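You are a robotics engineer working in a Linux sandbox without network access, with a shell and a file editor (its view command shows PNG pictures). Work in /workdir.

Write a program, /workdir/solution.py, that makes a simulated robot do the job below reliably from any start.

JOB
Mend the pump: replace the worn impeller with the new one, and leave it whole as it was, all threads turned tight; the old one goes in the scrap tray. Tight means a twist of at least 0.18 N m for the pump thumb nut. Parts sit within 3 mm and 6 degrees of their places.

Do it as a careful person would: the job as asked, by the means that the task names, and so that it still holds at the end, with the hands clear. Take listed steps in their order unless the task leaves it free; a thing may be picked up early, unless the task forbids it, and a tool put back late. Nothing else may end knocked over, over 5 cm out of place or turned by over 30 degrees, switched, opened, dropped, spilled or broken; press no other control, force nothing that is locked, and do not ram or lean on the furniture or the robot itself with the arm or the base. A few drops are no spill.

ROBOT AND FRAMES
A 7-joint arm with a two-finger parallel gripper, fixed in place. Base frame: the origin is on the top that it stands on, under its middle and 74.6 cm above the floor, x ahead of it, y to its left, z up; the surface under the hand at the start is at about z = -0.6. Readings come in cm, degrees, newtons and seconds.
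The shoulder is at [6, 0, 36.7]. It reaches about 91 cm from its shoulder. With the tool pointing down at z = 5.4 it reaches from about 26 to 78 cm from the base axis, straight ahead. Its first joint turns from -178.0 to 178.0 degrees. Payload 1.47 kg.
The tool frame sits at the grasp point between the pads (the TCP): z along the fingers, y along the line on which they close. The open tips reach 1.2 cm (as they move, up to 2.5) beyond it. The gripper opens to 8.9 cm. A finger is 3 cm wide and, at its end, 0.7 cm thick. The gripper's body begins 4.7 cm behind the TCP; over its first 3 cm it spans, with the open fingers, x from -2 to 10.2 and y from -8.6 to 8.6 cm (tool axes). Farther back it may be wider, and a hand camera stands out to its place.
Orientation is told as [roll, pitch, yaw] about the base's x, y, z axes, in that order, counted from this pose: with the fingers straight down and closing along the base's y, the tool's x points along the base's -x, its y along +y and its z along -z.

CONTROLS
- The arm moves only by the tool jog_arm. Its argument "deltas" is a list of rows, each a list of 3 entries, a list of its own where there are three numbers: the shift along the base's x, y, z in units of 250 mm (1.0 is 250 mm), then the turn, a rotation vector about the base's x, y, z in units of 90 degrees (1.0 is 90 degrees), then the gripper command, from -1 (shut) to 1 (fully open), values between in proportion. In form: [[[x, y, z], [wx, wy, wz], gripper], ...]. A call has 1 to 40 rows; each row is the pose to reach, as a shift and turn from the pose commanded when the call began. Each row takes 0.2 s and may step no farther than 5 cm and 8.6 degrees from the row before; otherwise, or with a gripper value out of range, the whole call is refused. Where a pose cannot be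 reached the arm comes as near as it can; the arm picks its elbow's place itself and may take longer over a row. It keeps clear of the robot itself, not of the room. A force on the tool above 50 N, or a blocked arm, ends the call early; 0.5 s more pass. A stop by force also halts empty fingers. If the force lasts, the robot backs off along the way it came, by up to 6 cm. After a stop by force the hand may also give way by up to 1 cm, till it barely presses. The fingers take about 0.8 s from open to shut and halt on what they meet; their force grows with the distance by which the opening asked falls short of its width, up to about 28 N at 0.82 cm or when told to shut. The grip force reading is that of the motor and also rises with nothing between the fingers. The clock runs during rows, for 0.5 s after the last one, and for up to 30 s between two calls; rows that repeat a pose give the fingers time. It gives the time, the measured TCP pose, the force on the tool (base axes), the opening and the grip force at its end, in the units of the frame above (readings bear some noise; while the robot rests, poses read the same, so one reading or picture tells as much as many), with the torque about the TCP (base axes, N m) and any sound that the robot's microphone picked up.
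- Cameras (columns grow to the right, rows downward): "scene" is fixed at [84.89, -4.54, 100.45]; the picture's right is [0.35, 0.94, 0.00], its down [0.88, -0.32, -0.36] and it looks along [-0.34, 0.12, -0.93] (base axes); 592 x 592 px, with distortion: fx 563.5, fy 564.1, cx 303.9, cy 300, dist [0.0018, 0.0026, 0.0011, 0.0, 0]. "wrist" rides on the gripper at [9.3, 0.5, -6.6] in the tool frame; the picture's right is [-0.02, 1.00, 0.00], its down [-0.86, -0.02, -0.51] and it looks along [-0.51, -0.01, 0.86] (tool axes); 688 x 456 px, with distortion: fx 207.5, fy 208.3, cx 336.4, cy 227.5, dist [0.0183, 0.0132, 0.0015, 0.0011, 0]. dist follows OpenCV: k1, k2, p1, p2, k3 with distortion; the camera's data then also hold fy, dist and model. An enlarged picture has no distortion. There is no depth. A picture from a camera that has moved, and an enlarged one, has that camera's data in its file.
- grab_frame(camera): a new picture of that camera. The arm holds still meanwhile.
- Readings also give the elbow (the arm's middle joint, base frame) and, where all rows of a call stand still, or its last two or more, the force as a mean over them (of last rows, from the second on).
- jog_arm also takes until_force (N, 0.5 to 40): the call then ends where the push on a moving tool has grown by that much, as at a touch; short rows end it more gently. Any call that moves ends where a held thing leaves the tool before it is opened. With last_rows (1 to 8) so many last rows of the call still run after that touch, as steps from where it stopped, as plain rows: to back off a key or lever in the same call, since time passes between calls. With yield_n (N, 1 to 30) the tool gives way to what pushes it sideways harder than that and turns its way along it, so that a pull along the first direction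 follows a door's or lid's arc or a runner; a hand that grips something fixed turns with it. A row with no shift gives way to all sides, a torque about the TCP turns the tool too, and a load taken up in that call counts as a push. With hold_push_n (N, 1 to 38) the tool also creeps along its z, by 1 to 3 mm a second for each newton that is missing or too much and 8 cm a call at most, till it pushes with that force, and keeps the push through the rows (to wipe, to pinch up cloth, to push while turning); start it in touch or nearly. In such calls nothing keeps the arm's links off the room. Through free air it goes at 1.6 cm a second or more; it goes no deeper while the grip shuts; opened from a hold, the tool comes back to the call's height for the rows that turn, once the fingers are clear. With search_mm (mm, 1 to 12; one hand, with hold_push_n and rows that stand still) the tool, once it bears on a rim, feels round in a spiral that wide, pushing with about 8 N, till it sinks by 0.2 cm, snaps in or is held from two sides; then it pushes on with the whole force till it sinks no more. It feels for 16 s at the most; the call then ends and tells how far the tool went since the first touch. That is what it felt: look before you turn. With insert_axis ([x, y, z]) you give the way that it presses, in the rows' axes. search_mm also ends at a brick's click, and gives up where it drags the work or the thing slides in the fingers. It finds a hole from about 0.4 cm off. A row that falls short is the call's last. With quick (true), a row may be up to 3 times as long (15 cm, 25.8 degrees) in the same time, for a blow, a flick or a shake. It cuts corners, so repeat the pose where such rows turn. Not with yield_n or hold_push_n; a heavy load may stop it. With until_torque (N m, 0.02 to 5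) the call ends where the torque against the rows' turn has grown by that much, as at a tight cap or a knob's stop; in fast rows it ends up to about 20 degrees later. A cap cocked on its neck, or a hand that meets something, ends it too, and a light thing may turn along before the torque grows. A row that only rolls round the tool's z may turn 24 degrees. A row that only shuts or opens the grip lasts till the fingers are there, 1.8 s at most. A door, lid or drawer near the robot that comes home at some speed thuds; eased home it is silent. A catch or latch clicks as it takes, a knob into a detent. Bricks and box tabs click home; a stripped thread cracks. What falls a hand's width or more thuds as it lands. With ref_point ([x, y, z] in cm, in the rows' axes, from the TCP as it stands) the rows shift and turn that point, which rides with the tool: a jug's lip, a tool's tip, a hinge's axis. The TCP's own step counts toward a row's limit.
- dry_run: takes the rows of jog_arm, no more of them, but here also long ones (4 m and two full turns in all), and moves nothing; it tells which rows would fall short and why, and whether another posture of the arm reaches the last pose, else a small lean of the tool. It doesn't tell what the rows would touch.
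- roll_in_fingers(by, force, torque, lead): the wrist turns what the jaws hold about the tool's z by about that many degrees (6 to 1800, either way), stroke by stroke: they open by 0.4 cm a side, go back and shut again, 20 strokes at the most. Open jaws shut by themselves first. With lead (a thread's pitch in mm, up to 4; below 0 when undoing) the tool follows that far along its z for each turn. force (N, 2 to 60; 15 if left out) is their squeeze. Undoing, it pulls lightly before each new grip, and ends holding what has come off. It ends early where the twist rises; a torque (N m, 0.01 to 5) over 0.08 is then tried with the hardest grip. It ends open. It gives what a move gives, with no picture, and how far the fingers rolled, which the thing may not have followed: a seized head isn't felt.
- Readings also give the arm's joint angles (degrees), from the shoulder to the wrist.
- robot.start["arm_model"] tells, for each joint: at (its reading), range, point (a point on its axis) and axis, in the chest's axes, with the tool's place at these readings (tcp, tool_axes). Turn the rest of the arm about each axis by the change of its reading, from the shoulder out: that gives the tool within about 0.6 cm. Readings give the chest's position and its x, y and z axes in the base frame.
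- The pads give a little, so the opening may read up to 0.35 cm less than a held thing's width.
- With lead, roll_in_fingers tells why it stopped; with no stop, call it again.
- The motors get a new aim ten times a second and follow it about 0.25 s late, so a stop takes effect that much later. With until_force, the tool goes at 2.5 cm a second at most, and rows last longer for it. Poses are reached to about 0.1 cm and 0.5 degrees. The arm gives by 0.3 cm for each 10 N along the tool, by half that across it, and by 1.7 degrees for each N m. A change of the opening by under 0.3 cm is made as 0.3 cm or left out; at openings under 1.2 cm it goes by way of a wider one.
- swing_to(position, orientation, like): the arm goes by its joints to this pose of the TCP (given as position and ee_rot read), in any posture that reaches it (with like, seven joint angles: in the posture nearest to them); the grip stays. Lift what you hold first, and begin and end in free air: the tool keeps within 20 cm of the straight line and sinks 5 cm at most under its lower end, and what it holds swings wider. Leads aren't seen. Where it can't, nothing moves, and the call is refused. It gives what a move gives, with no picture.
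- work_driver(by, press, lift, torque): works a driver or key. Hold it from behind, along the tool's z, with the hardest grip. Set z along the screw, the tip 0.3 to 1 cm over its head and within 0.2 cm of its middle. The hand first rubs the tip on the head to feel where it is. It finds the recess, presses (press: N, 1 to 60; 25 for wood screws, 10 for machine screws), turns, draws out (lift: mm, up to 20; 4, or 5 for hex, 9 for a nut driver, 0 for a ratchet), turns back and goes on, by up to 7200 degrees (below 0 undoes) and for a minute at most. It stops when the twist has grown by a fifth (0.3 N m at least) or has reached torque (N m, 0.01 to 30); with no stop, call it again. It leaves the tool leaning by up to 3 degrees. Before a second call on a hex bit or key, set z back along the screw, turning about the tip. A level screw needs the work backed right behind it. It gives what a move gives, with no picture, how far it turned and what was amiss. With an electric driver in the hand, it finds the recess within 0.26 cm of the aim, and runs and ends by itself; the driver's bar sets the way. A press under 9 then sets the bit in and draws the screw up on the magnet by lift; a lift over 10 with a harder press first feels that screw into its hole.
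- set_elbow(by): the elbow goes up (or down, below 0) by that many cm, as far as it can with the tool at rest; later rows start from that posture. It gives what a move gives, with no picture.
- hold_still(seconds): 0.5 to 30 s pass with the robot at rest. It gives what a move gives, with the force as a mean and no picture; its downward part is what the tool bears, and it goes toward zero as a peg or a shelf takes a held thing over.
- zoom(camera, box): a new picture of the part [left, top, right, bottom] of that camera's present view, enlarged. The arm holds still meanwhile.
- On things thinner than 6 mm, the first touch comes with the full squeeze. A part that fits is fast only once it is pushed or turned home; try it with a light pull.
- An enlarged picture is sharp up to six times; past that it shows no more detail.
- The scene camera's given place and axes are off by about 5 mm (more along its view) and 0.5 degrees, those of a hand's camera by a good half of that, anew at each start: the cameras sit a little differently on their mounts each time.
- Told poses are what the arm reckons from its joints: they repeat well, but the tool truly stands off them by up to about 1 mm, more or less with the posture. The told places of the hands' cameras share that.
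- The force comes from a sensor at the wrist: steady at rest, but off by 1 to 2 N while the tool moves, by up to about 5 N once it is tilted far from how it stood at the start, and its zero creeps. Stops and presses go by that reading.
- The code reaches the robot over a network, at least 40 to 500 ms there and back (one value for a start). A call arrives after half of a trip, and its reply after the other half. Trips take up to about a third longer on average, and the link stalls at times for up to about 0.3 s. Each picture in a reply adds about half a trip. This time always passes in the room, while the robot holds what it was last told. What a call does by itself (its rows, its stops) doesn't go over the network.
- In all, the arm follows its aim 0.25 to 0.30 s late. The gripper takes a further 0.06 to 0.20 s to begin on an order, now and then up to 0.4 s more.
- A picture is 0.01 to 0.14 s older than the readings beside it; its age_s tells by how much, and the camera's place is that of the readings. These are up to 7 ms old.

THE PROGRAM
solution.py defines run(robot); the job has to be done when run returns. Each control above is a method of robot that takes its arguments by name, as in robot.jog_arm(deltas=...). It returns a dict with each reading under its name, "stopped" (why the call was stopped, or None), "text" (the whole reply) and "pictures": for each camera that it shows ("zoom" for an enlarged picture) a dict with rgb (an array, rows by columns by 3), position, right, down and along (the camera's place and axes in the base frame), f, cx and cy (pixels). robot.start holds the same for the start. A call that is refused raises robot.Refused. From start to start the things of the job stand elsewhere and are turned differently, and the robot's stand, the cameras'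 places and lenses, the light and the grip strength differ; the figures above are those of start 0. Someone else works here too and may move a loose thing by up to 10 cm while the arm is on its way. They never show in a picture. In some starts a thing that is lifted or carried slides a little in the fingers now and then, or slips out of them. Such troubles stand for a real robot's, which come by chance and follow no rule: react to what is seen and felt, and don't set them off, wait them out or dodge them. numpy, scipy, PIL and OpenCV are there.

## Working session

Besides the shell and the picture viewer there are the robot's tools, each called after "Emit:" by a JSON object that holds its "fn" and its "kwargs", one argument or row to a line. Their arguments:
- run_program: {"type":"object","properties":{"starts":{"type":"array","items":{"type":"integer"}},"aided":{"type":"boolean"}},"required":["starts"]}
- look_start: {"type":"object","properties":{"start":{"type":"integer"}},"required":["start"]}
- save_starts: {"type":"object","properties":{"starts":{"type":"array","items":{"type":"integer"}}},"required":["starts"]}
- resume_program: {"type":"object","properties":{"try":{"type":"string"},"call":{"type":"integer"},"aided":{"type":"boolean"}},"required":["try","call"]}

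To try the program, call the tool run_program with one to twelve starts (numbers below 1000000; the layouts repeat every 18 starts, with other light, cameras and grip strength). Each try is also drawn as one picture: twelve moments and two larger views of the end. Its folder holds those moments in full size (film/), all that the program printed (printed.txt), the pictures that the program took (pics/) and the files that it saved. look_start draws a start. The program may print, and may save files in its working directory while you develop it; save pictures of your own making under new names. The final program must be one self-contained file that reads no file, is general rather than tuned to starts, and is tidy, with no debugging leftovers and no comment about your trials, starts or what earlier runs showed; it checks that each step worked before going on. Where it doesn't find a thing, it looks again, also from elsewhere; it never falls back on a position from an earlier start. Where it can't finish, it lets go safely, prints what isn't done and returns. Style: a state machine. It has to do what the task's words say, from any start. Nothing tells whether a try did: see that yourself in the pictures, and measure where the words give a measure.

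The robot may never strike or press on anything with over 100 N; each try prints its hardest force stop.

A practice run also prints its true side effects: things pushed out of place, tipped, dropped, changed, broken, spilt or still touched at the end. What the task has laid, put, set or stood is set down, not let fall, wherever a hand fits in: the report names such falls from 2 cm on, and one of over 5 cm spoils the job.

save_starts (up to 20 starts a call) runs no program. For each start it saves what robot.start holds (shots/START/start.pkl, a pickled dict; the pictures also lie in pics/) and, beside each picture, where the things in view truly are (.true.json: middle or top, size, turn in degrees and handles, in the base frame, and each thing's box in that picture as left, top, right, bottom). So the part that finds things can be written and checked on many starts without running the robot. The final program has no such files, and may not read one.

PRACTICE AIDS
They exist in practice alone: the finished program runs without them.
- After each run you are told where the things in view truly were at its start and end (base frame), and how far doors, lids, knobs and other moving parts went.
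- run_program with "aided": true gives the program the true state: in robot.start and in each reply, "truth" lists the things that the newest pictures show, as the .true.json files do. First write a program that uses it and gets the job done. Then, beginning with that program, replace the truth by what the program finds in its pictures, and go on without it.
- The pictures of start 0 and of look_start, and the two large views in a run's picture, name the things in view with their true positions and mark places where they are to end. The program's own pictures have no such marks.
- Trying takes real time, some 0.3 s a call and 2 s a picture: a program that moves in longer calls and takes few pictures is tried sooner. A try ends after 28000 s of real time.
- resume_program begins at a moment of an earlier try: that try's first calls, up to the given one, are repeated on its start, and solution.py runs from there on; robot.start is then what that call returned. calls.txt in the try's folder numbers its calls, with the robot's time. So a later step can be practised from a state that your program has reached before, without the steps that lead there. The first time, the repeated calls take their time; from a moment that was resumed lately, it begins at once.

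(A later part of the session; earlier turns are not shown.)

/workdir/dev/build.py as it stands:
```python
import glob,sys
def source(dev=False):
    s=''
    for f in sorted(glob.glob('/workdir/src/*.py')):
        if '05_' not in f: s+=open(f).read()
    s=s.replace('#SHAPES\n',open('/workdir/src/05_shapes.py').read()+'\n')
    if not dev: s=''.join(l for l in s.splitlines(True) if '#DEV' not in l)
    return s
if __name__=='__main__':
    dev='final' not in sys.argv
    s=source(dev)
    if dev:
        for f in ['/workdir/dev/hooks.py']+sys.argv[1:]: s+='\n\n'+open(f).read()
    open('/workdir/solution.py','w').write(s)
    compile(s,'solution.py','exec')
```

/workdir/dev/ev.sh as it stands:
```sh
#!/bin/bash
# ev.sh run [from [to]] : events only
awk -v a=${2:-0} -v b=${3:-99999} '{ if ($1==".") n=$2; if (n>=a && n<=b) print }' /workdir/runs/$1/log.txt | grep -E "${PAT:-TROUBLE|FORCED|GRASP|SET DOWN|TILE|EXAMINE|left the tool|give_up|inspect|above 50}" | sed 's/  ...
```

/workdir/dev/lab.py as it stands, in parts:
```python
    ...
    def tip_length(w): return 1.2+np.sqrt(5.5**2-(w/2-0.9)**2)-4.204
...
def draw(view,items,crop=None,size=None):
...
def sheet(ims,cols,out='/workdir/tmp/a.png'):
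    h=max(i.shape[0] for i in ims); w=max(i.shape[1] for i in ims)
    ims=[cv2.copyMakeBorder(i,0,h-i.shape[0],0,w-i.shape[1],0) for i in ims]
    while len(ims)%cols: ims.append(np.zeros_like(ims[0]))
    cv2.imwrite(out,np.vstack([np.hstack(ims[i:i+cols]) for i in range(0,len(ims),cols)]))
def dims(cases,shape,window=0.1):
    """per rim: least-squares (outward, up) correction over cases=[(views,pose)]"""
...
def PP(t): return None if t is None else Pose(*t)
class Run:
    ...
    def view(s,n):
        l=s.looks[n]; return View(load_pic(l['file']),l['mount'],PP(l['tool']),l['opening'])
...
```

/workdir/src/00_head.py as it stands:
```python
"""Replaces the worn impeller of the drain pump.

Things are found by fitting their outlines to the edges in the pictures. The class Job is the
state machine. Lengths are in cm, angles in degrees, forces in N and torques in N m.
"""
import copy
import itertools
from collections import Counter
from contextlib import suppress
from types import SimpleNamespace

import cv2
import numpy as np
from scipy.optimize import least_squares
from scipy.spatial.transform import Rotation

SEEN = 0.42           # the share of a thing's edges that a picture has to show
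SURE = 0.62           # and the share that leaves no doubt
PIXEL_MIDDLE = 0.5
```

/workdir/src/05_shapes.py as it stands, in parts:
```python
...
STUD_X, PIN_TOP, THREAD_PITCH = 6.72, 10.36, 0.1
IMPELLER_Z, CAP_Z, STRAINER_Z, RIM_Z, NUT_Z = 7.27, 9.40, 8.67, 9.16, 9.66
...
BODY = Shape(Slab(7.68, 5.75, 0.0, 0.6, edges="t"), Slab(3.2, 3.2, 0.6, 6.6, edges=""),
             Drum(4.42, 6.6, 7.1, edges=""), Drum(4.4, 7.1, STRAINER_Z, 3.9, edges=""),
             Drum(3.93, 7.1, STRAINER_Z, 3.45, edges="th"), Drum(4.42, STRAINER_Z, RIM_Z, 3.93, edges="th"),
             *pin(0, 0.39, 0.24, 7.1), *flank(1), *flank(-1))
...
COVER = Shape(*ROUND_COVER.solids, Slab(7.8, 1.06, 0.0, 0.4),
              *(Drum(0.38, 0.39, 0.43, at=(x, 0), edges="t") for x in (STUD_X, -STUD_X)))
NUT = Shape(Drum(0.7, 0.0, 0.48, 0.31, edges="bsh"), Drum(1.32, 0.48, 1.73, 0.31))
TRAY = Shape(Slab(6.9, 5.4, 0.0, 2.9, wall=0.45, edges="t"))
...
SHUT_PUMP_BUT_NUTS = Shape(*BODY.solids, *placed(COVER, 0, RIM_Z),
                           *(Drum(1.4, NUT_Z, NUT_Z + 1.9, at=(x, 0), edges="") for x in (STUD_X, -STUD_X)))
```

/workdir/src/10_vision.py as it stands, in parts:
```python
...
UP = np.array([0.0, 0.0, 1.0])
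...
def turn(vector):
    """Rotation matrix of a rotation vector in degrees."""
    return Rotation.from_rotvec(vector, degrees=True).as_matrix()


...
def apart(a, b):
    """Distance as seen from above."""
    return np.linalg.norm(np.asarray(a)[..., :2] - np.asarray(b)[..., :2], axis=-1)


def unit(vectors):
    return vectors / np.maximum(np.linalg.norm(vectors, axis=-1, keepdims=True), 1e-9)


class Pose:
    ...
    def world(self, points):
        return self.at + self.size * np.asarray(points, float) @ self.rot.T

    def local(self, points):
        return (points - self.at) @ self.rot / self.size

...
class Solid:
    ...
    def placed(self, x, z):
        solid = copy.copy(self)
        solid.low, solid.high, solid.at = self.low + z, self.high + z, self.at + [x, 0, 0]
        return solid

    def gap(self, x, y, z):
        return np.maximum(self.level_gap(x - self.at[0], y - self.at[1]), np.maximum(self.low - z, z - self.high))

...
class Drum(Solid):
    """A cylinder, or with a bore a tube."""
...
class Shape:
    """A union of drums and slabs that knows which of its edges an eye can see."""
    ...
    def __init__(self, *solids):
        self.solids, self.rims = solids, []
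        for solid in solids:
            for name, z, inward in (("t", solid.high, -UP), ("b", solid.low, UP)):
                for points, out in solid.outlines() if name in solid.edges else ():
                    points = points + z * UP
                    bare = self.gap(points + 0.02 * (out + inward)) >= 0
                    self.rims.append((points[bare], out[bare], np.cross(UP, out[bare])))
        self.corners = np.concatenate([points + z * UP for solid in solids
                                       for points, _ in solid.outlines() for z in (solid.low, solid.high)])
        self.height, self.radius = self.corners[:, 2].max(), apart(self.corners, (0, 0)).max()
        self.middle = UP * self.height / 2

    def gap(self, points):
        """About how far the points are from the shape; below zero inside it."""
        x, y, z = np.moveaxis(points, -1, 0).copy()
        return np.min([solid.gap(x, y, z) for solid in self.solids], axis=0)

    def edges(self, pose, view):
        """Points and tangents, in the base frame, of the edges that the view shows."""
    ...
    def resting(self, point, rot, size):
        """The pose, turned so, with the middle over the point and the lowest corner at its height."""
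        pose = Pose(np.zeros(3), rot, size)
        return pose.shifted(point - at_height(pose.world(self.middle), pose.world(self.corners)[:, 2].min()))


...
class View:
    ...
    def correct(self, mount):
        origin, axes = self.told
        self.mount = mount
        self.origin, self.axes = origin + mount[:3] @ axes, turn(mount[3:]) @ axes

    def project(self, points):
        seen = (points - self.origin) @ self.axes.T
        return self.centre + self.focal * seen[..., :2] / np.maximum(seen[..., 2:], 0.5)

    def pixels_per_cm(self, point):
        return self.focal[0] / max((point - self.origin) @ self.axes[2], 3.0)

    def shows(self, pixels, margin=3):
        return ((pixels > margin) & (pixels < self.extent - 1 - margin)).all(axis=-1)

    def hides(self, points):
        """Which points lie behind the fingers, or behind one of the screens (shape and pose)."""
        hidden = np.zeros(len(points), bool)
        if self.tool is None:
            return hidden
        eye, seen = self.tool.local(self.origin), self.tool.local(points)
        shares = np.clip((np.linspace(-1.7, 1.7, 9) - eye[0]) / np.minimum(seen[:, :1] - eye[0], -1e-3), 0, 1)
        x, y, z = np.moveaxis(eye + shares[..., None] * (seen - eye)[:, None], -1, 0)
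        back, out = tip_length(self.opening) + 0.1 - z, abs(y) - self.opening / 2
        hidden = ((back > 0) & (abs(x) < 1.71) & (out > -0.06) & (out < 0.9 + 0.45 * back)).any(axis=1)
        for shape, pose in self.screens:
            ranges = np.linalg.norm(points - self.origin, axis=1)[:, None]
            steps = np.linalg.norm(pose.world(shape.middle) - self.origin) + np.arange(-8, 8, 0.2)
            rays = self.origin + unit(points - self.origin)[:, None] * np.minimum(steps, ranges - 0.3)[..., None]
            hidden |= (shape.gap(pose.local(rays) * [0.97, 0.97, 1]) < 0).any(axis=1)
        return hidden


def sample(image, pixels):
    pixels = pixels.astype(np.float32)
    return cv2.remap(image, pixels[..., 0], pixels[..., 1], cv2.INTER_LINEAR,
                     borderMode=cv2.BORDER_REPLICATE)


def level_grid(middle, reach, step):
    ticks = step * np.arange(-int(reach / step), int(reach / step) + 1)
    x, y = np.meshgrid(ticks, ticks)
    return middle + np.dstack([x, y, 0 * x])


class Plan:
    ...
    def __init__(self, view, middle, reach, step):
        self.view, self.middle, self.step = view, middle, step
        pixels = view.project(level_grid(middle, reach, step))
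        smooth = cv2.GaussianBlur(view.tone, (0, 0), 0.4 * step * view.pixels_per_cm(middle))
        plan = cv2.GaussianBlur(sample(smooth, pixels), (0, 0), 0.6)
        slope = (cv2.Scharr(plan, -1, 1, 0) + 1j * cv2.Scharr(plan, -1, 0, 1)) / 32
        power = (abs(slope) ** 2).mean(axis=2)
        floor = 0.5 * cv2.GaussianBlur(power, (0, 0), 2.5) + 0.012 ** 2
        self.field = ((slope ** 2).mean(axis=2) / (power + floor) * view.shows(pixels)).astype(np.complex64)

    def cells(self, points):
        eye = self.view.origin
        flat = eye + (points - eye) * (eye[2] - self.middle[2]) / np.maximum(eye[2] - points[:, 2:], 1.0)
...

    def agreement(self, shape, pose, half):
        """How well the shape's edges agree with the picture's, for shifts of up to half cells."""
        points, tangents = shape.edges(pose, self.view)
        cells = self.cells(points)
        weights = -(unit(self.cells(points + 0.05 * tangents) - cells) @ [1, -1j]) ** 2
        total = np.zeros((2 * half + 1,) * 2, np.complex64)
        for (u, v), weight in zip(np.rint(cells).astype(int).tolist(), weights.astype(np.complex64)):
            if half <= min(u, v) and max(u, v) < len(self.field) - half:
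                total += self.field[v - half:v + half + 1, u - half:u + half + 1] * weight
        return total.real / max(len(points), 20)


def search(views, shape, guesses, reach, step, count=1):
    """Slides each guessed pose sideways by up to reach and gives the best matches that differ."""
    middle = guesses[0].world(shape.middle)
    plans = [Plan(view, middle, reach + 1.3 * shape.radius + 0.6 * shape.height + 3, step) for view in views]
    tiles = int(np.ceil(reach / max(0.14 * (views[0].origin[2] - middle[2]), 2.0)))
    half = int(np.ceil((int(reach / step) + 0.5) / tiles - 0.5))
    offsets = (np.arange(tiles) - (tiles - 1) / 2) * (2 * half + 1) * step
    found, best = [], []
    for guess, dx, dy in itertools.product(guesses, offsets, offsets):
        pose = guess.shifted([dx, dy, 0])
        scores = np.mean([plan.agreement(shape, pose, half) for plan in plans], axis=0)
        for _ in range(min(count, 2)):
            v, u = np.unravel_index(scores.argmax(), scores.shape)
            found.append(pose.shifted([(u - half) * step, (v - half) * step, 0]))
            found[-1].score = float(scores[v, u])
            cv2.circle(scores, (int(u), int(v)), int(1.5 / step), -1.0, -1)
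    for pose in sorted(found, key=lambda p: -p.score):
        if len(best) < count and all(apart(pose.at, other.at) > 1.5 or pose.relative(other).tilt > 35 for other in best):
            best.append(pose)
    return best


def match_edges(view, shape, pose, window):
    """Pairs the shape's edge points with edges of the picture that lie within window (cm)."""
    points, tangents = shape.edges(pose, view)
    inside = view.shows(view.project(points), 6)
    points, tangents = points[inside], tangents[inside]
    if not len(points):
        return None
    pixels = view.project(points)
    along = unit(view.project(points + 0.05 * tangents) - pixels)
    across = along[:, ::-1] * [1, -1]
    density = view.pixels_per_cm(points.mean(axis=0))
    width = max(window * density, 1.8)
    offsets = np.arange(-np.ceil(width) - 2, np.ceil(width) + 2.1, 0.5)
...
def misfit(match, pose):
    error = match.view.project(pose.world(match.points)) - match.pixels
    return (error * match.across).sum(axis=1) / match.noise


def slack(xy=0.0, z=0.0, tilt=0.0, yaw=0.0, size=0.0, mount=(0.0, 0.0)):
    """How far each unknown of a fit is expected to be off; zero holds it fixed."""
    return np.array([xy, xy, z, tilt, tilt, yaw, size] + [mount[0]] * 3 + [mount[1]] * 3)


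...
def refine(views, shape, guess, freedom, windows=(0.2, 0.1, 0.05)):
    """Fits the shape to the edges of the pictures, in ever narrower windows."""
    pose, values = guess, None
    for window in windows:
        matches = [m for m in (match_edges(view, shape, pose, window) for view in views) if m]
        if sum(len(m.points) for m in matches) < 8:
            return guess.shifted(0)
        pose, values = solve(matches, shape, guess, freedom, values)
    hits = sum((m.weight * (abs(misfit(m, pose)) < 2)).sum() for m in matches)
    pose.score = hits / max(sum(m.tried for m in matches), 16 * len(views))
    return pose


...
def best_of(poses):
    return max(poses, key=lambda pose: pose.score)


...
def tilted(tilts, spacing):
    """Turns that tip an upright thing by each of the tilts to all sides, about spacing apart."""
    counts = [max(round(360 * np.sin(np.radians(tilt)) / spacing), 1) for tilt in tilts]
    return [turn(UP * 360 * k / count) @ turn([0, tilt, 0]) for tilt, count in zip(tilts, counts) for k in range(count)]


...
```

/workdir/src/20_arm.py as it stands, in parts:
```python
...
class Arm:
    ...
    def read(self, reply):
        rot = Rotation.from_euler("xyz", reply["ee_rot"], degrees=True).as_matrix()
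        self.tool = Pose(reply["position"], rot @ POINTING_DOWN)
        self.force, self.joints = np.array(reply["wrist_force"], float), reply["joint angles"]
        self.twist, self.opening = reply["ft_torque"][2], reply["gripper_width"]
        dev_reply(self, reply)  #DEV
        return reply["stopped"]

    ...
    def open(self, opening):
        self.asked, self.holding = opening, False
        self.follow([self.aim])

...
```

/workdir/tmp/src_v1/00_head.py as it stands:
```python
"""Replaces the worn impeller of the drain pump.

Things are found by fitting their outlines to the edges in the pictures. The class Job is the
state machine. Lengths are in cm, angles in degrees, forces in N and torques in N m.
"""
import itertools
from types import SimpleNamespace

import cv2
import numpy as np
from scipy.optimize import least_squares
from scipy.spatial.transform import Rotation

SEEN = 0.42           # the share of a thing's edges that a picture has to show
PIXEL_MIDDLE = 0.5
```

```bash
cd /workdir && for s in 0 4; do echo == $s; dev/ev.sh 014_start$s | head -16; done
```

```text
== 0
FORCED DROP thumb nut B [58.32 -6.67 7.76]
TROUBLE park thumb nut forced
 TILE 76 [59.46 -7.36 -0.71] 0.48/t180[61.7 -12. 0.4] 0.45/t0[61.7 -12. 0.4] 0.24/t90[50.9 -3.3 0.8] TRUE [61.8,-12.1,0.3] 43.0 180
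 EXAMINE 84 [61.7 -11.98 -0.71] 0.61/t0[61.7 -12.1 -0.5]x 0.58/t180[61.7 -12.1 0.] 0.30/t41[61.9 -12.5 0.] TRUE [61.8,-12.1,0.3] 43.0 180
 EXAMINE 92 [50.92 -3.3 -0.71] 0.23/t74[51.4 -1.7 0.3] 0.23/t75[52.3 -4.4 0.9] 0.20/t73[50.8 -4. 0.2]x TRUE [46.9,4.1,10.1] 62.0 0
 EXAMINE 100 [48.12 -3.16 -0.71] 0.27/t76[48. -1.6 0.2]x 0.24/t74[47.8 -3.9 0.3] 0.20/t74[50. -3.9 0.2]x TRUE [46.9,4.1,10.1] 62.0 0
 EXAMINE 108 [46.91 4.04 9.07] 0.89/t0[46.9 4.1 10.]x 0.88/t0[46.9 4.1 10.]x 0.87/t0[46.9 4.1 10.]x TRUE [46.9,4.1,10.1] 62.0 0
 TILE 116 [77.46 -7.36 -0.71] 0.29/t90[75.9 4.5 0.8] 0.27/t90[76.1 4.1 0.8] 0.27/t90[73.8 3.7 0.8] TRUE [61.8,-12.1,0.3] 43.0 180
 EXAMINE 124 [75.92 4.54 -0.71] 0.22/t75[76. 5.8 0.5] 0.20/t73[74.2 5.1 0.5] 0.16/t115[75. 5.5 1.5] TRUE [61.8,-12.1,0.3] 43.0 180
 EXAMINE 132 [73.82 3.7 -0.71] 0.24/t75[72.7 4.5 0.6] 0.19/t72[74.5 5.1 0.5] 0.19/t92[72.7 4.3 0.8] TRUE [61.8,-12.1,0.3] 43.0 180
 EXAMINE 140 [78.16 3.42 -0.71] 0.18/t98[76.7 4.4 1.4] 0.12/t99[78.2 5.1 1.] 0.10/t100[77.9 4.6 1.1] TRUE [61.8,-12.1,0.3] 43.0 180
 TILE 148 [59.46 10.64 -0.71] 0.28/t90[70.7 15.1 0.8] 0.28/t90[70.1 14.7 0.8] 0.25/t90[68.7 7. 0.8] TRUE [46.9,4.1,10.1] 62.0 0
 EXAMINE 156 [70.66 15.12 -0.71] 0.24/t107[69.9 13.7 1.2] 0.21/t73[70.5 15.2 0.8] 0.20/t93[70.7 14.9 0.4] TRUE [46.9,4.1,10.1] 62.0 0
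 EXAMINE 164 [68.7 7. -0.71] 0.28/t70[68.7 8.5 0.7] 0.27/t70[69.2 7.1 0.7] 0.25/t111[68.8 7.7 1.2] TRUE [61.8,-12.1,0.3] 43.0 180
 EXAMINE 172 [68. 9.94 -0.71] 0.23/t108[68.4 8.6 1.2] 0.21/t71[68.6 8.7 0.7] 0.21/t102[67.7 10.1 1.5] TRUE [46.9,4.1,10.1] 62.0 0
 TILE 180 [41.46 -7.36 -0.71] 0.26/t90[34.9 -2. 0.8] 0.25/t90[41.7 2.2 0.8] 0.24/t90[35. -2.2 0.8] TRUE [46.9,4.1,10.1] 62.0 0
== 4
FORCED DROP thumb nut B [42.76 30.71 8.24]
TROUBLE park thumb nut forced
 TILE 86 [43.58 31.46 -0.86] 0.46/t180[43.2 27.1 0.2] 0.44/t0[43.2 27.1 0.2] 0.27/t90[55.2 42.7 0.7] TRUE [43.2,27.1,0.1] 113.0 180
 EXAMINE 94 [43.16 27.12 -0.86] 0.49/t1[43.2 27.1 -0.5]x 0.49/t179[43.2 27.1 -0.] 0.37/t18[43.1 27.3 0.] TRUE [43.2,27.1,0.1] 113.0 180
 EXAMINE 102 [55.2 42.66 -0.86] 0.31/t88[56.3 42.4 0.7] 0.25/t89[55.1 42.9 0.7] 0.24/t109[57. 41.2 0.6] TRUE [43.2,27.1,0.1] 113.0 180
 EXAMINE 110 [32.66 30.06 -0.86] 0.19/t91[33.9 31.4 0.4] 0.18/t90[33.6 29.8 0.7] 0.17/t91[32. 31.5 0.5] TRUE [43.2,27.1,0.1] 113.0 180
 TILE 118 [43.58 13.46 -0.86] 0.23/t90[48.3 19.3 0.7] 0.23/t90[37. 4.9 0.7] 0.23/t90[50.3 7.2 0.7] TRUE [47.4,8.8,10.1] 136.0 0
 EXAMINE 126 [48.34 19.34 -0.86] 0.07/t122[46.3 17.4 0.9] 0.07/t69[46.2 17.6 0.1]x 0.02/t79[47.3 18.1 1.4] TRUE [43.2,27.1,0.1] 113.0 180
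 EXAMINE 134 [37. 4.92 -0.86] 0.28/t98[38.2 6. 1.4] 0.18/t72[38.6 4. 0.5] 0.17/t81[38. 6.2 0.7] TRUE [47.4,8.8,10.1] 136.0 0
 EXAMINE 142 [50.3 7.16 -0.86] 0.16/t109[49. 7.4 0.2]x 0.07/t48[49.3 7. 0.] 0.03/t78[49.8 7.8 1.2] TRUE [47.4,8.8,10.1] 136.0 0
 TILE 150 [25.58 31.46 -0.86] 0.24/t90[17.7 38.2 0.7] 0.23/t90[17.9 38. 0.7] 0.22/t90[22.1 31.5 0.7] TRUE [43.2,27.1,0.1] 113.0 180
 EXAMINE 158 [17.74 38.18 -0.86] 0.04/t77[17.6 38.5 0.2] 0.02/t100[17.3 38.2 1.1] 0.02/t51[17.1 39.6 2.3] TRUE [43.2,27.1,0.1] 113.0 180
 EXAMINE 166 [22.08 31.46 -0.86] 0.18/t97[21.6 31.7 0.4] 0.16/t68[23.5 32.2 0.2] 0.12/t107[22.5 30. 0.]x TRUE [43.2,27.1,0.1] 113.0 180
 EXAMINE 174 [28.66 42.52 -0.86] 0.19/t111[27.2 43.2 1.2] 0.17/t111[29.5 42.5 0.7] 0.17/t86[30.6 44.1 0.5] TRUE [43.2,27.1,0.1] 113.0 180
 TILE 182 [61.58 31.46 -0.86] 0.31/t90[60.5 22.9 0.7] 0.30/t90[58.5 22.8 0.7] 0.29/t90[66.1 23.3 0.7] TRUE [43.2,27.1,0.1] 113.0 180
 EXAMINE 190 [60.46 22.92 -0.86] 0.18/t97[60.6 23.3 1.] 0.17/t93[58.9 23.2 1.] 0.17/t111[59. 21.7 0.9] TRUE [43.2,27.1,0.1] 113.0 180
```

```bash
cd /workdir && cat > tmp/v1.py <<'E'
exec(open('/workdir/dev/lab.py').read())
ims=[]
for run,n in (('014_start7',176),('014_start0',84),('014_start4',94)):
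    R=Run(run); f=[f for f in R.fits if f['n']==n and f['tag']=='examine'][0]
    fits=[PP(p) for p in f['fits']]; p=max([q for q in fits if q.tilt>170],key=lambda q:q.score)
    for k in f['ns']:
        v=R.view(k); ims.append(draw(v,[(NUT,p)],crop=1.8,size=280))
R=Run('014_start6'); f=[f for f in R.fits if f['n']==146][0]
p=NUT.resting(np.array([39.9,24.3,0.0]),turn([0,90,0]),1.0)
for k in f['ns']:
    v=R.view(k); c=v.project(np.array([39.9,24.3,1.4])); h=60;k=280/(2*h);o=c-h
    ims.append(cv2.warpAffine(np.ascontiguousarray(v.rgb[:,:,::-1].astype('u1')),np.array([[k,0,-k*o[0]],[0,k,-k*o[1]]]),(280,280),flags=cv2.INTER_CUBIC))
sheet(ims,4)
E
python3 tmp/v1.py
```

```text
(no output)
```

View /workdir/tmp/a.png

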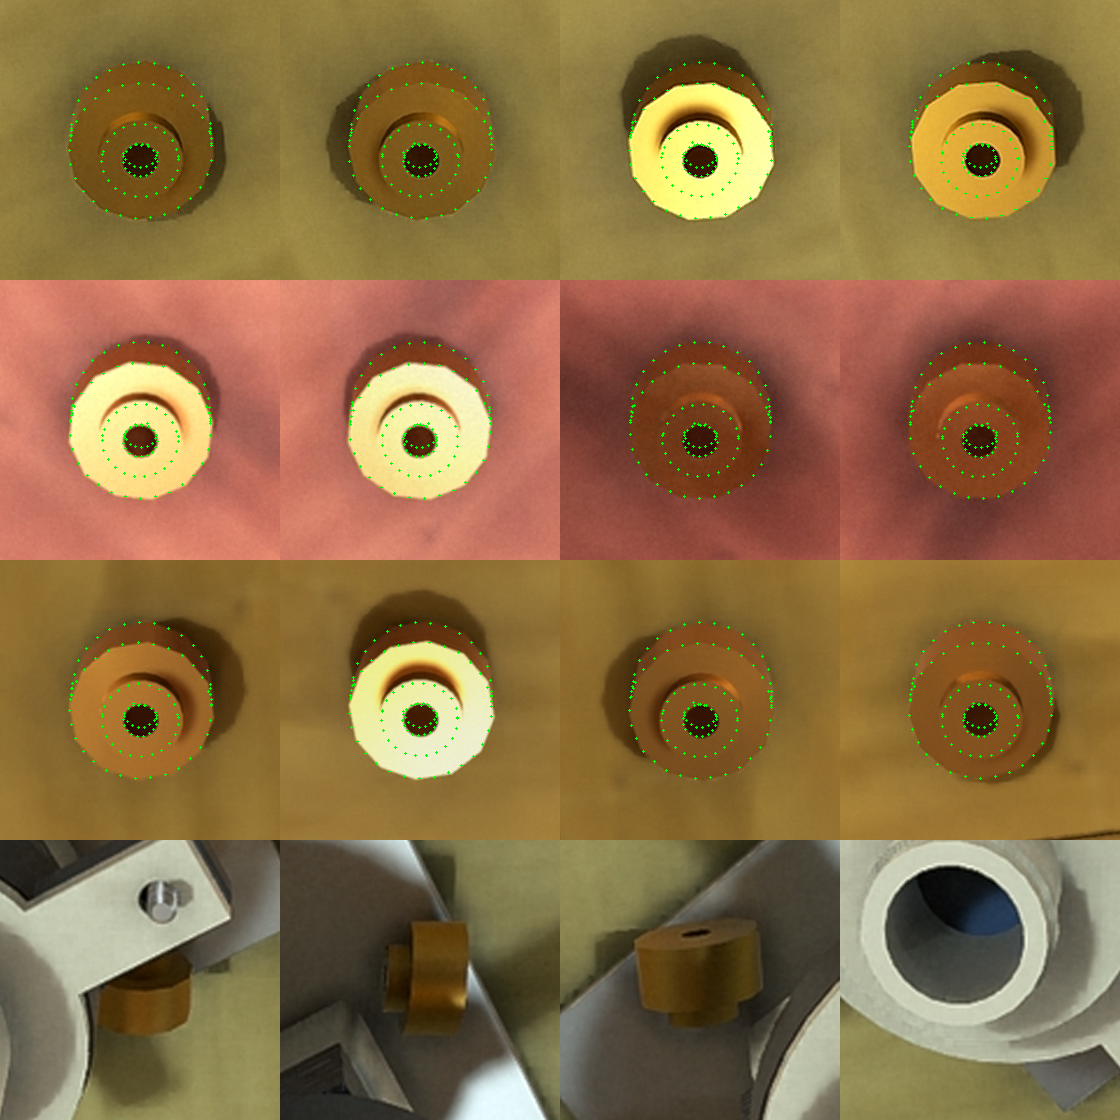

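```bash
cd /workdir && python3 - <<'E'
import re
s=open('src/10_vision.py').read()
s=s.replace("""                    bare = self.gap(points + 0.02 * (out + inward)) >= 0
""","""                    beside, beyond, across = (self.gap(points + 0.02 * way) >= 0
                                              for way in (out + inward, -out - inward, out - inward))
                    bare = beside & (beyond == across)
""")
open('src/10_vision.py','w').write(s)
s=open('src/05_shapes.py').read()
s=s.replace('Drum(0.7, 0.0, 0.48, 0.31, edges="bsh")','Drum(0.77, 0.0, 0.48, 0.31)')
open('src/05_shapes.py','w').write(s)
E
cat > tmp/v2.py <<'E'
exec(open('/workdir/dev/lab.py').read())
cases=[]
for run,n in (('014_start7',176),('014_start7',144),('014_start0',84),('014_start4',94)):
    R=Run(run); f=[f for f in R.fits if f['n']==n and f['tag']=='examine'][0]
    fits=[PP(p) for p in f['fits']]; p=max([q for q in fits if q.tilt>170],key=lambda q:q.score); u=max([q for q in fits if q.tilt<10],key=lambda q:q.score)
    vs=[R.view(k) for k in f['ns']]; fl=R.looks[n]['pump'][0][2]
    p=refine(vs,NUT,p,slack(xy=.5,z=.5,tilt=15)); u=refine(vs,NUT,u,slack(xy=.5,z=.5,tilt=15))
    print(run,p.size,p.score,u.score,[round(refine([v],NUT,p,slack(xy=.01)).score,2) for v in vs],p.world(NUT.corners)[:,2].min()-fl,u.world(NUT.corners)[:,2].min()-fl, vs[0].pixels_per_cm(p.at))
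    cases.append((vs,p))
dims(cases,NUT)
R=Run('014_start6'); f=[f for f in R.fits if f['n']==146][0]; vs=[R.view(k) for k in f['ns']][1:3]
pump=PP(R.looks[146]['pump'])
g=[NUT.resting(np.array([39.9,24.3,pump.at[2]+.6]),r,pump.size) for r in tilted((90,),15)]
r=search(vs,NUT,g,2,0.14,3); print([(q.score,q.world(NUT.middle)) for q in r])
p=refine(vs,NUT,r[0],slack(xy=.5,z=.5,tilt=15),(.3,.2,.1,.05)); print(p.score,p.world(NUT.middle),p.tilt)
dims([(vs,p)],NUT)
E
python3 tmp/v2.py
```

```text
014_start7 0.9918254466450578 0.6546085 0.5141377 [np.float32(0.83), np.float32(0.83), np.float32(0.79), np.float32(0.79)] -0.1753228723722311 -0.6560173800378457 34.67052349536433
014_start7 0.9918254466450578 0.4648096 0.34156933 [np.float32(0.77), np.float32(0.8), np.float32(0.78), np.float32(0.8)] -0.19318356682704763 -0.6871868609505662 34.705717071592694
014_start0 1.012480649475775 0.74371666 0.6267842 [np.float32(0.76), np.float32(0.76), np.float32(0.8), np.float32(0.77)] -0.1607541047723413 -0.6557267838067986 32.89077148999275
014_start4 1.0284404312829059 0.6334278 0.51037216 [np.float32(0.78), np.float32(0.75), np.float32(0.76), np.float32(0.73)] -0.03940323885528807 -0.5391201584827989 43.603964143225035
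rim p0 [0.77 0.   0.48] n [1. 0.] N 189 d_out,d_z [ 0.008 -0.045] inl 0.65
rim p0 [0.77 0.   0.  ] n [1. 0.] N 216 d_out,d_z [-0.004  0.017] inl 0.72
rim p0 [0.31 0.   0.  ] n [-1. -0.] N 272 d_out,d_z [ 0.001 -0.006] inl 0.68
rim p0 [1.32 0.   1.73] n [1. 0.] N 236 d_out,d_z [0.002 0.001] inl 0.56
rim p0 [0.31 0.   1.73] n [-1. -0.] N 19 d_out,d_z [ 0.033 -0.096] inl 0.58
rim p0 [1.32 0.   0.48] n [1. 0.] N 457 d_out,d_z [0.004 0.004] inl 0.60
[(0.3564525544643402, array([39.9  , 24.3  ,  1.315])), (0.2684811055660248, array([40.46 , 24.3  ,  1.315])), (0.2407328188419342, array([38.5  , 26.26 ,  1.315]))]
0.6512421 [39.965 24.282  1.248] 89.42908079660921
rim p0 [0.77 0.   0.48] n [1. 0.] N 8 d_out,d_z [0.185 0.03 ] inl 1.00
rim p0 [0.77 0.   0.  ] n [1. 0.] N 31 d_out,d_z [-0.008 -0.004] inl 0.71
rim p0 [0.31 0.   0.  ] n [-1. -0.] N 16 d_out,d_z [-0.024  0.059] inl 0.62
rim p0 [1.32 0.   1.73] n [1. 0.] N 39 d_out,d_z [-0.048 -0.008] inl 0.90
rim p0 [0.31 0.   1.73] n [-1. -0.] N 14 d_out,d_z [-0.016  0.002] inl 1.00
rim p0 [1.32 0.   0.48] n [1. 0.] N 24 d_out,d_z [ 0.001 -0.007] inl 0.96
```

```bash
cd /workdir && cat > tmp/v3.py <<'E'
exec(open('/workdir/dev/lab.py').read())
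for run,n,t in (('014_start7',144,136),('014_start0',84,148),('014_start4',94,118),('014_start6',108,146)):
    R=Run(run); f=[f for f in R.fits if f['n']==n and f['tag']=='examine'][0]
    fits=[PP(p) for p in f['fits']]; p=max([q for q in fits if (q.tilt>170)!=(run[-1]=='6')],key=lambda q:q.score)
    pump=PP(R.looks[n]['pump']); m0=R.looks[n]['mount']
    cal=[R.view(k) for k in R.fits[0]['ns']]; hi=[R.view(k) for k in [f for f in R.fits if f['n']==t][0]['ns']]
    tr=[x for l in R.looks.values() for x in (l['truth'] or []) if x['name']=='drain pump'][0]
    print(run,'pump',pump.at,pump.size,'true',tr['centre'],tr['size'],'bottom',tr['centre'][2]-tr['size'][2]/2)
    for name,views in (('old',None),('hi',cal+hi)):
        m=m0; P=pump
        if views:
            for v in views: v.correct(m0)
            fr=slack(xy=2,z=0.01,yaw=3,size=0.05,mount=(0.3,0.4))
            ms=[x for x in (match_edges(v,SHUT_PUMP_BUT_NUTS,pump,0.1) for v in views) if x]
            P=refine(views,SHUT_PUMP_BUT_NUTS,pump,fr,(0.1,0.05,0.04)); m=views[0].mount
        vs=[R.view(k) for k in f['ns']]
        for v in vs: v.correct(m)
        q=refine(vs,NUT,p,slack(xy=.5,z=.5,tilt=15))
        print('  ',name,m,'size %.4f floor %.2f'%(P.size,P.at[2]),'sc %.2f'%P.score,'nut %.2f'%q.score,'low %.2f'%(q.world(NUT.corners)[:,2].min()-P.at[2]))
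E
python3 tmp/v3.py
```

```text
014_start7 pump [52.26  12.913 -0.368] 0.9918254466450578 true [52.5, 13.7, 4.7] [15.5, 13.0, 10.3] bottom -0.4500000000000002
   old [-0.077 -0.029  0.017 -0.138  0.046 -0.047] size 0.9918 floor -0.37 sc 0.77 nut 0.46 low -0.19
   hi [ 0.003 -0.056 -0.137 -0.044  0.291 -0.334] size 0.9967 floor -0.40 sc 0.81 nut 0.66 low -0.04
014_start0 pump [44.317 10.329 -0.711] 1.012480649475775 true [45.0, 10.6, 4.6] [15.8, 13.2, 10.5] bottom -0.6500000000000004
   old [ 0.003  0.001  0.134  0.02   0.392 -0.119] size 1.0125 floor -0.71 sc 0.70 nut 0.74 low -0.16
   hi [-0.008  0.001  0.071  0.042  0.352 -0.063] size 1.0142 floor -0.72 sc 0.79 nut 0.76 low -0.14
014_start4 pump [40.757 10.713 -0.864] 1.0284404312829059 true [41.0, 11.5, 4.5] [16.0, 13.4, 10.6] bottom -0.7999999999999998
   old [-0.027 -0.149 -0.355 -0.127 -0.031 -0.062] size 1.0284 floor -0.86 sc 0.74 nut 0.63 low -0.04
   hi [ 0.002 -0.128 -0.245 -0.2    0.05  -0.125] size 1.0249 floor -0.84 sc 0.83 nut 0.73 low -0.10
014_start6 pump [37.796 19.02  -0.623] 1.0139083049010922 true [38.5, 19.4, 4.6] [15.8, 13.2, 10.5] bottom -0.6500000000000004
   old [-0.164  0.031 -0.34  -0.21   0.281 -0.118] size 1.0139 floor -0.62 sc 0.81 nut 0.83 low -0.11
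   hi [-0.212  0.025 -0.299 -0.204  0.118  0.047] size 1.0124 floor -0.61 sc 0.56 nut 0.74 low -0.13
```

```bash
cd /workdir && nproc && python3 - <<'E'
s=open('src/10_vision.py').read()
s=s.replace("""    hits = sum((m.weight * (abs(misfit(m, pose)) < 2)).sum() for m in matches)
    pose.score = hits / max(sum(m.tried for m in matches), 16 * len(views))
""","""    pose.score = sum(hits(m, pose) for m in matches) / (sum(m.tried for m in matches) + 3 * len(views) ** 2)
""")
s=s.replace('''def slack(''','''def hits(match, pose):
    """The weight of the edges that fit, with the picture shifted by as much as the camera may be off."""
    shifts = level_grid(np.zeros(3), 4, 1).reshape(-1, 3)[:, :2]
    return ((abs(misfit(match, pose) + shifts @ match.across.T) < 2) @ match.weight).max()


def slack(''')
open('src/10_vision.py','w').write(s)
E
cat > tmp/v4.py <<'E'
exec(open('/workdir/dev/lab.py').read())
from multiprocessing import Pool
def one(run):
    R=Run(run); out=[]
    for f in [f for f in R.fits if f['tag']=='examine'][:24]:
        l=R.looks[f['n']]; pump=PP(l['pump'])
        vs=[R.view(k) for k in f['ns']]
        sh=Shape(*BODY.solids,*placed(COVER,0,RIM_Z),*placed(NUT,-STUD_X,NUT_Z))
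        for v in vs: v.screens=[(sh,pump)] if apart(f['point'],pump.at)<20 else []
        fits=sorted([PP(p) for p in f['fits']],key=lambda p:-p.score)[:2]
        out.append('%d:'%f['n']+'/'.join('%.2f>%.2f'%(p.score,refine(vs,NUT,p,slack(xy=.5,z=.5,tilt=15),(.1,.07)).score) for p in fits))
    return run+' '+'  '.join(out)
with Pool(4) as P: print('\n'.join(P.map(one,['014_start7','014_start0','014_start4','014_start6'])))
E
time OMP_NUM_THREADS=1 python3 tmp/v4.py
```

```text
2
014_start7 90:0.67>0.74/0.65>0.72  112:0.20>0.17/0.19>0.12  120:0.33>0.26/0.29>0.23  128:0.87>0.76/0.87>0.77  144:0.37>0.68/0.34>0.47  152:0.24>0.13/0.19>0.15  160:0.18>0.17/0.17>0.18  176:0.50>0.71/0.49>0.57  184:0.23>0.24/0.20>0.18  192:0.19>0.16/0.14>0.14  208:0.27>0.25/0.27>0.24  216:0.19>0.19/0.19>0.17  224:0.29>0.20/0.28>0.25  240:0.25>0.10/0.21>0.15  248:0.21>0.11/0.21>0.10  256:0.10>0.10/0.04>0.04  272:0.21>0.20/0.20>0.19  280:0.19>0.17/0.16>0.15  288:0.19>0.22/0.17>0.19  304:0.18>0.17/0.18>0.16  312:0.05>0.05/0.04>0.03  320:0.28>0.24/0.21>0.18  336:0.29>0.24/0.28>0.24  344:0.24>0.22/0.20>0.17
014_start0 84:0.61>0.57/0.58>0.70  92:0.23>0.21/0.23>0.21  100:0.27>0.21/0.24>0.16  108:0.89>0.76/0.88>0.77  124:0.22>0.27/0.20>0.21  132:0.24>0.26/0.19>0.23  140:0.18>0.18/0.12>0.15  156:0.24>0.20/0.21>0.20  164:0.28>0.27/0.27>0.26  172:0.23>0.19/0.21>0.21  188:0.23>0.22/0.22>0.18  196:0.19>0.15/0.15>0.15  204:0.24>0.15/0.23>0.19  220:0.21>0.20/0.16>0.15  228:0.18>0.17/0.16>0.08  236:0.26>0.24/0.20>0.17  244:0.26>0.20/0.23>0.13  260:0.29>0.22/0.26>0.24  268:0.26>0.27/0.22>0.22  276:0.25>0.22/0.22>0.22  292:0.20>0.17/0.19>0.16  300:0.33>0.25/0.25>0.24  308:0.24>0.20/0.24>0.15  324:0.19>0.16/0.17>0.15
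014_start4 94:0.49>0.53/0.49>0.67  102:0.31>0.28/0.25>0.25  110:0.19>0.15/0.18>0.15  126:0.07>0.07/0.07>0.06  134:0.28>0.29/0.18>0.15  142:0.16>0.15/0.07>0.09  158:0.04>0.04/0.02>0.03  166:0.18>0.09/0.16>0.15  174:0.19>0.17/0.17>0.19  190:0.18>0.19/0.17>0.17  198:0.25>0.19/0.20>0.19  206:0.27>0.14/0.27>0.20  222:0.24>0.23/0.20>0.19  230:0.24>0.22/0.24>0.21  238:0.22>0.21/0.19>0.17  246:0.37>0.20/0.28>0.25  254:0.19>0.10/0.18>0.12  262:0.79>0.76/0.78>0.75  278:0.15>0.14/0.14>0.09  286:0.24>0.14/0.21>0.19  294:0.15>0.14/0.15>0.14  310:0.21>0.18/0.16>0.15  318:0.25>0.20/0.23>0.15  326:0.27>0.21/0.24>0.21
014_start6 108:0.80>0.78/0.79>0.77  130:0.19>0.16/0.17>0.08  138:0.24>0.16/0.23>0.20  154:0.27>0.24/0.25>0.22  162:0.27>0.22/0.24>0.09  170:0.00>0.00/0.00>0.00  178:0.90>0.79/0.90>0.79  194:0.41>0.12/0.23>0.14  202:0.25>0.27/0.21>0.17  210:0.24>0.21/0.19>0.16  226:0.28>0.24/0.24>0.21  234:0.26>0.24/0.20>0.20  242:0.30>0.20/0.28>0.21  258:0.21>0.18/0.15>0.16  266:0.20>0.18/0.20>0.19  274:0.19>0.17/0.17>0.19  290:0.27>0.24/0.25>0.24  298:0.27>0.25/0.23>0.20  306:0.21>0.22/0.20>0.18  322:0.31>0.27/0.30>0.25  330:0.23>0.21/0.16>0.15  338:0.20>0.20/0.20>0.19  354:0.20>0.14/0.20>0.16  362:0.15>0.12/0.04>0.04
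real	0m6.248s
user	0m11.435s
sys	0m0.482s
```

```bash
cd /workdir && python3 - <<'E'
s=open('src/10_vision.py').read()
def rep(a,b):
    global s
    assert s.count(a)==1,(s.count(a),a)
    s=s.replace(a,b)
rep("""    pose.score = sum(hits(m, pose) for m in matches) / (sum(m.tried for m in matches) + 3 * len(views) ** 2)
""","""    pose.score = sum(hits(m, pose) for m in matches) / max(sum(m.tried for m in matches) + 16 * (len(views) - 1), 16)
""")
a=s.index('    def hides(self'); b=s.index('def sample(')
s=s[:a]+'''    def hides(self, points):
        """Which points lie behind the fingers."""
        if self.tool is None:
            return np.zeros(len(points), bool)
        eye, seen = self.tool.local(self.origin), self.tool.local(points)
        shares = np.clip((np.linspace(-1.7, 1.7, 9) - eye[0]) / np.minimum(seen[:, :1] - eye[0], -1e-3), 0, 1)
        x, y, z = np.moveaxis(eye + shares[..., None] * (seen - eye)[:, None], -1, 0)
        back, out = tip_length(self.opening) + 0.1 - z, abs(y) - self.opening / 2
        return ((back > 0) & (abs(x) < 1.71) & (out > -0.06) & (out < 0.9 + 0.45 * back)).any(axis=1)

    def screen_heights(self, points):
        """The height at which the ray through each point first meets one of the screens (shape and pose)."""
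        heights = np.full(points.shape[:-1], -50.0)
        for shape, pose in self.screens:
            ranges = np.linalg.norm(pose.world(shape.middle) - self.origin) + np.arange(-9, 9, 0.2)[:, None]
            rays = self.origin + unit(points - self.origin)[..., None, :] * ranges
            inside = shape.gap(pose.local(rays) * [0.97, 0.97, 1]) < 0
            heights = np.where(inside, rays[..., 2], heights[..., None]).max(axis=-1)
        return heights


'''+s[b:]
rep("""        self.field = ((slope ** 2).mean(axis=2) / (power + floor) * view.shows(pixels)).astype(np.complex64)
""","""        self.field = ((slope ** 2).mean(axis=2) / (power + floor) * view.shows(pixels)).astype(np.complex64)
        self.screened = cv2.resize(view.screen_heights(level_grid(middle, reach, reach / 40.5)), self.field.shape,
                                   interpolation=cv2.INTER_NEAREST_EXACT)
""")
a=s.index('    def agreement(self'); b=s.index('def search(')
s=s[:a]+'''    def votes(self, shape, pose, half):
        """For each edge point its direction and, for shifts of up to half cells, its support and whether it shows."""
        points, tangents = shape.edges(pose, self.view)
        cells = self.cells(points)
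        ways = -(unit(self.cells(points + 0.05 * tangents) - cells) @ [1, -1j]).astype(np.complex64) ** 2
        u, v = np.clip(np.rint(cells).astype(int) - half, 0, len(self.field) - 2 * half - 1).T
        field, shown = (sliding_window_view(layer, (2 * half + 1,) * 2)[v, u]
                        for layer in (self.field, self.screened < pose.world(shape.middle)[2]))
        return ways, (field * ways[:, None, None]).real * shown, shown


def agreement(plans, shape, pose, half):
    """How well the shifted shape's edges agree with the pictures. Edges that all run one way count little."""
    ways, support, shown = map(np.concatenate, zip(*(plan.votes(shape, pose, half) for plan in plans)))
    total, *one_sided = np.tensordot([abs(ways), ways.real, ways.imag], support, 1)
    return (total - 0.6 * np.hypot(*one_sided)) / np.maximum(shown.sum(axis=0), max(0.4 * len(ways), 20))


'''+s[b:]
rep("scores = np.mean([plan.agreement(shape, pose, half) for plan in plans], axis=0)","scores = agreement(plans, shape, pose, half)")
rep("    inside = view.shows(view.project(points), 6)\n","    inside = view.shows(view.project(points), 6) & (view.screen_heights(points) < points[:, 2] + 0.3)\n")
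open('src/10_vision.py','w').write(s)
s=open('src/00_head.py').read()
rep("import numpy as np\n","import numpy as np\nfrom numpy.lib.stride_tricks import sliding_window_view\n")
open('src/00_head.py','w').write(s)
E
cat > tmp/v5.py <<'E'
exec(open('/workdir/dev/lab.py').read())
for run,ns in (('014_start6',(146,186,218)),('014_start7',(136,200)),('014_start4',(86,182))):
  R=Run(run)
  for f in [f for f in R.fits if f['tag']=='tile' and f['n'] in ns]:
    l=R.looks[f['n']]; pump=PP(l['pump']); vs=[R.view(k) for k in f['ns']]
    sh=Shape(*BODY.solids,*placed(COVER,0,RIM_Z),*placed(NUT,-STUD_X,NUT_Z))
    for v in vs: v.screens=[(sh,pump),(TRAY,PP(l['tray']))]
    t=time.time()
    g=[NUT.resting(f['point']+z*UP,r,pump.size) for z in (0,0.6) for r in tilted((0,90,180),15)]
    r=search(vs,NUT,g,12,0.14,24); t1=time.time()
    fits=[refine(vs,NUT,q,slack(xy=.5,z=.3,tilt=8),(.3,.2,.1,.05)) for q in r]
    print(run,f['n'],'%.1f %.1f s'%(t1-t,time.time()-t1),' '.join('%.2f>%.2f'%(a.score,b.score) for a,b in zip(r,fits)),best_of(fits).world(NUT.middle),best_of(fits).tilt)
E
time OMP_NUM_THREADS=1 python3 tmp/v5.py
```

```text
014_start6 146 3.0 1.2 s 0.24>0.55 0.21>0.27 0.21>0.39 0.20>0.19 0.20>0.17 0.19>0.18 0.18>0.19 0.18>0.12 0.18>0.12 0.18>0.24 0.17>0.29 0.17>0.06 0.17>0.17 0.16>0.15 0.16>0.12 0.15>0.11 0.15>0.14 0.15>0.31 0.14>0.11 0.14>0.19 0.13>0.17 0.13>0.30 0.13>0.17 0.13>0.24 [39.968 24.279  1.268] 89.56163918479393
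014_start6 186 3.3 1.3 s 0.19>0.21 0.14>0.19 0.14>0.23 0.13>0.18 0.13>0.11 0.12>0.12 0.12>0.24 0.12>0.23 0.12>0.20 0.11>0.26 0.11>0.11 0.11>0.22 0.11>0.24 0.11>0.15 0.10>0.24 0.10>0.15 0.10>0.07 0.10>0.23 0.10>0.11 0.10>0.14 0.09>0.17 0.09>0.10 0.09>0.19 0.09>0.00 [28.55  16.95   0.732] 94.03592811129495
014_start6 218 2.8 1.3 s 0.20>0.24 0.19>0.21 0.19>0.23 0.17>0.16 0.17>0.35 0.16>0.14 0.15>0.24 0.15>0.19 0.15>0.28 0.15>0.11 0.14>0.26 0.14>0.16 0.14>0.17 0.13>0.14 0.13>0.21 0.13>0.29 0.12>0.14 0.12>0.07 0.11>0.12 0.11>0.21 0.11>0.16 0.11>0.21 0.11>0.17 0.11>0.07 [62.946 25.802  1.011] 91.33916553803932
014_start7 136 3.1 1.5 s 0.50>0.60 0.44>0.77 0.18>0.15 0.17>0.14 0.16>0.20 0.16>0.24 0.15>0.20 0.15>0.12 0.15>0.21 0.14>0.16 0.14>0.21 0.14>0.25 0.14>0.20 0.14>0.23 0.13>0.15 0.13>0.22 0.13>0.12 0.13>0.25 0.13>0.15 0.13>0.07 0.13>0.26 0.13>0.15 0.13>0.09 0.13>0.22 [49.601 25.362  0.283] 179.79060573361267
014_start7 200 3.2 1.6 s 0.24>0.20 0.18>0.14 0.14>0.29 0.14>0.17 0.13>0.18 0.13>0.23 0.13>0.30 0.12>0.15 0.12>0.23 0.12>0.23 0.12>0.14 0.12>0.15 0.12>0.13 0.12>0.10 0.12>0.21 0.12>0.23 0.11>0.13 0.11>0.13 0.11>0.25 0.11>0.29 0.11>0.27 0.11>0.04 0.10>0.16 0.10>0.14 [54.492 10.362  0.99 ] 78.33904398431935
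014_start4 86 3.4 1.6 s 0.49>0.55 0.45>0.68 0.16>0.21 0.15>0.15 0.15>0.24 0.14>0.13 0.14>0.19 0.14>0.21 0.13>0.21 0.12>0.23 0.12>0.16 0.12>0.22 0.11>0.14 0.10>0.00 0.09>0.13 0.09>0.16 0.09>0.21 0.09>0.19 0.09>0.15 0.09>0.09 0.08>0.03 0.08>0.00 0.08>0.32 0.08>0.04 [43.189 27.056 -0.039] 179.2454154902721
014_start4 182 3.4 1.7 s 0.18>0.17 0.14>0.18 0.14>0.21 0.13>0.22 0.13>0.18 0.12>0.18 0.11>0.16 0.11>0.36 0.11>0.14 0.11>0.18 0.11>0.20 0.10>0.24 0.10>0.12 0.10>0.18 0.09>0.27 0.09>0.35 0.09>0.04 0.09>0.08 0.09>0.17 0.09>0.05 0.09>0.20 0.09>0.08 0.09>0.38 0.09>0.23 [60.465 22.853  0.024] 87.14408801605848
real	0m33.445s
user	0m31.436s
sys	0m1.880s
```

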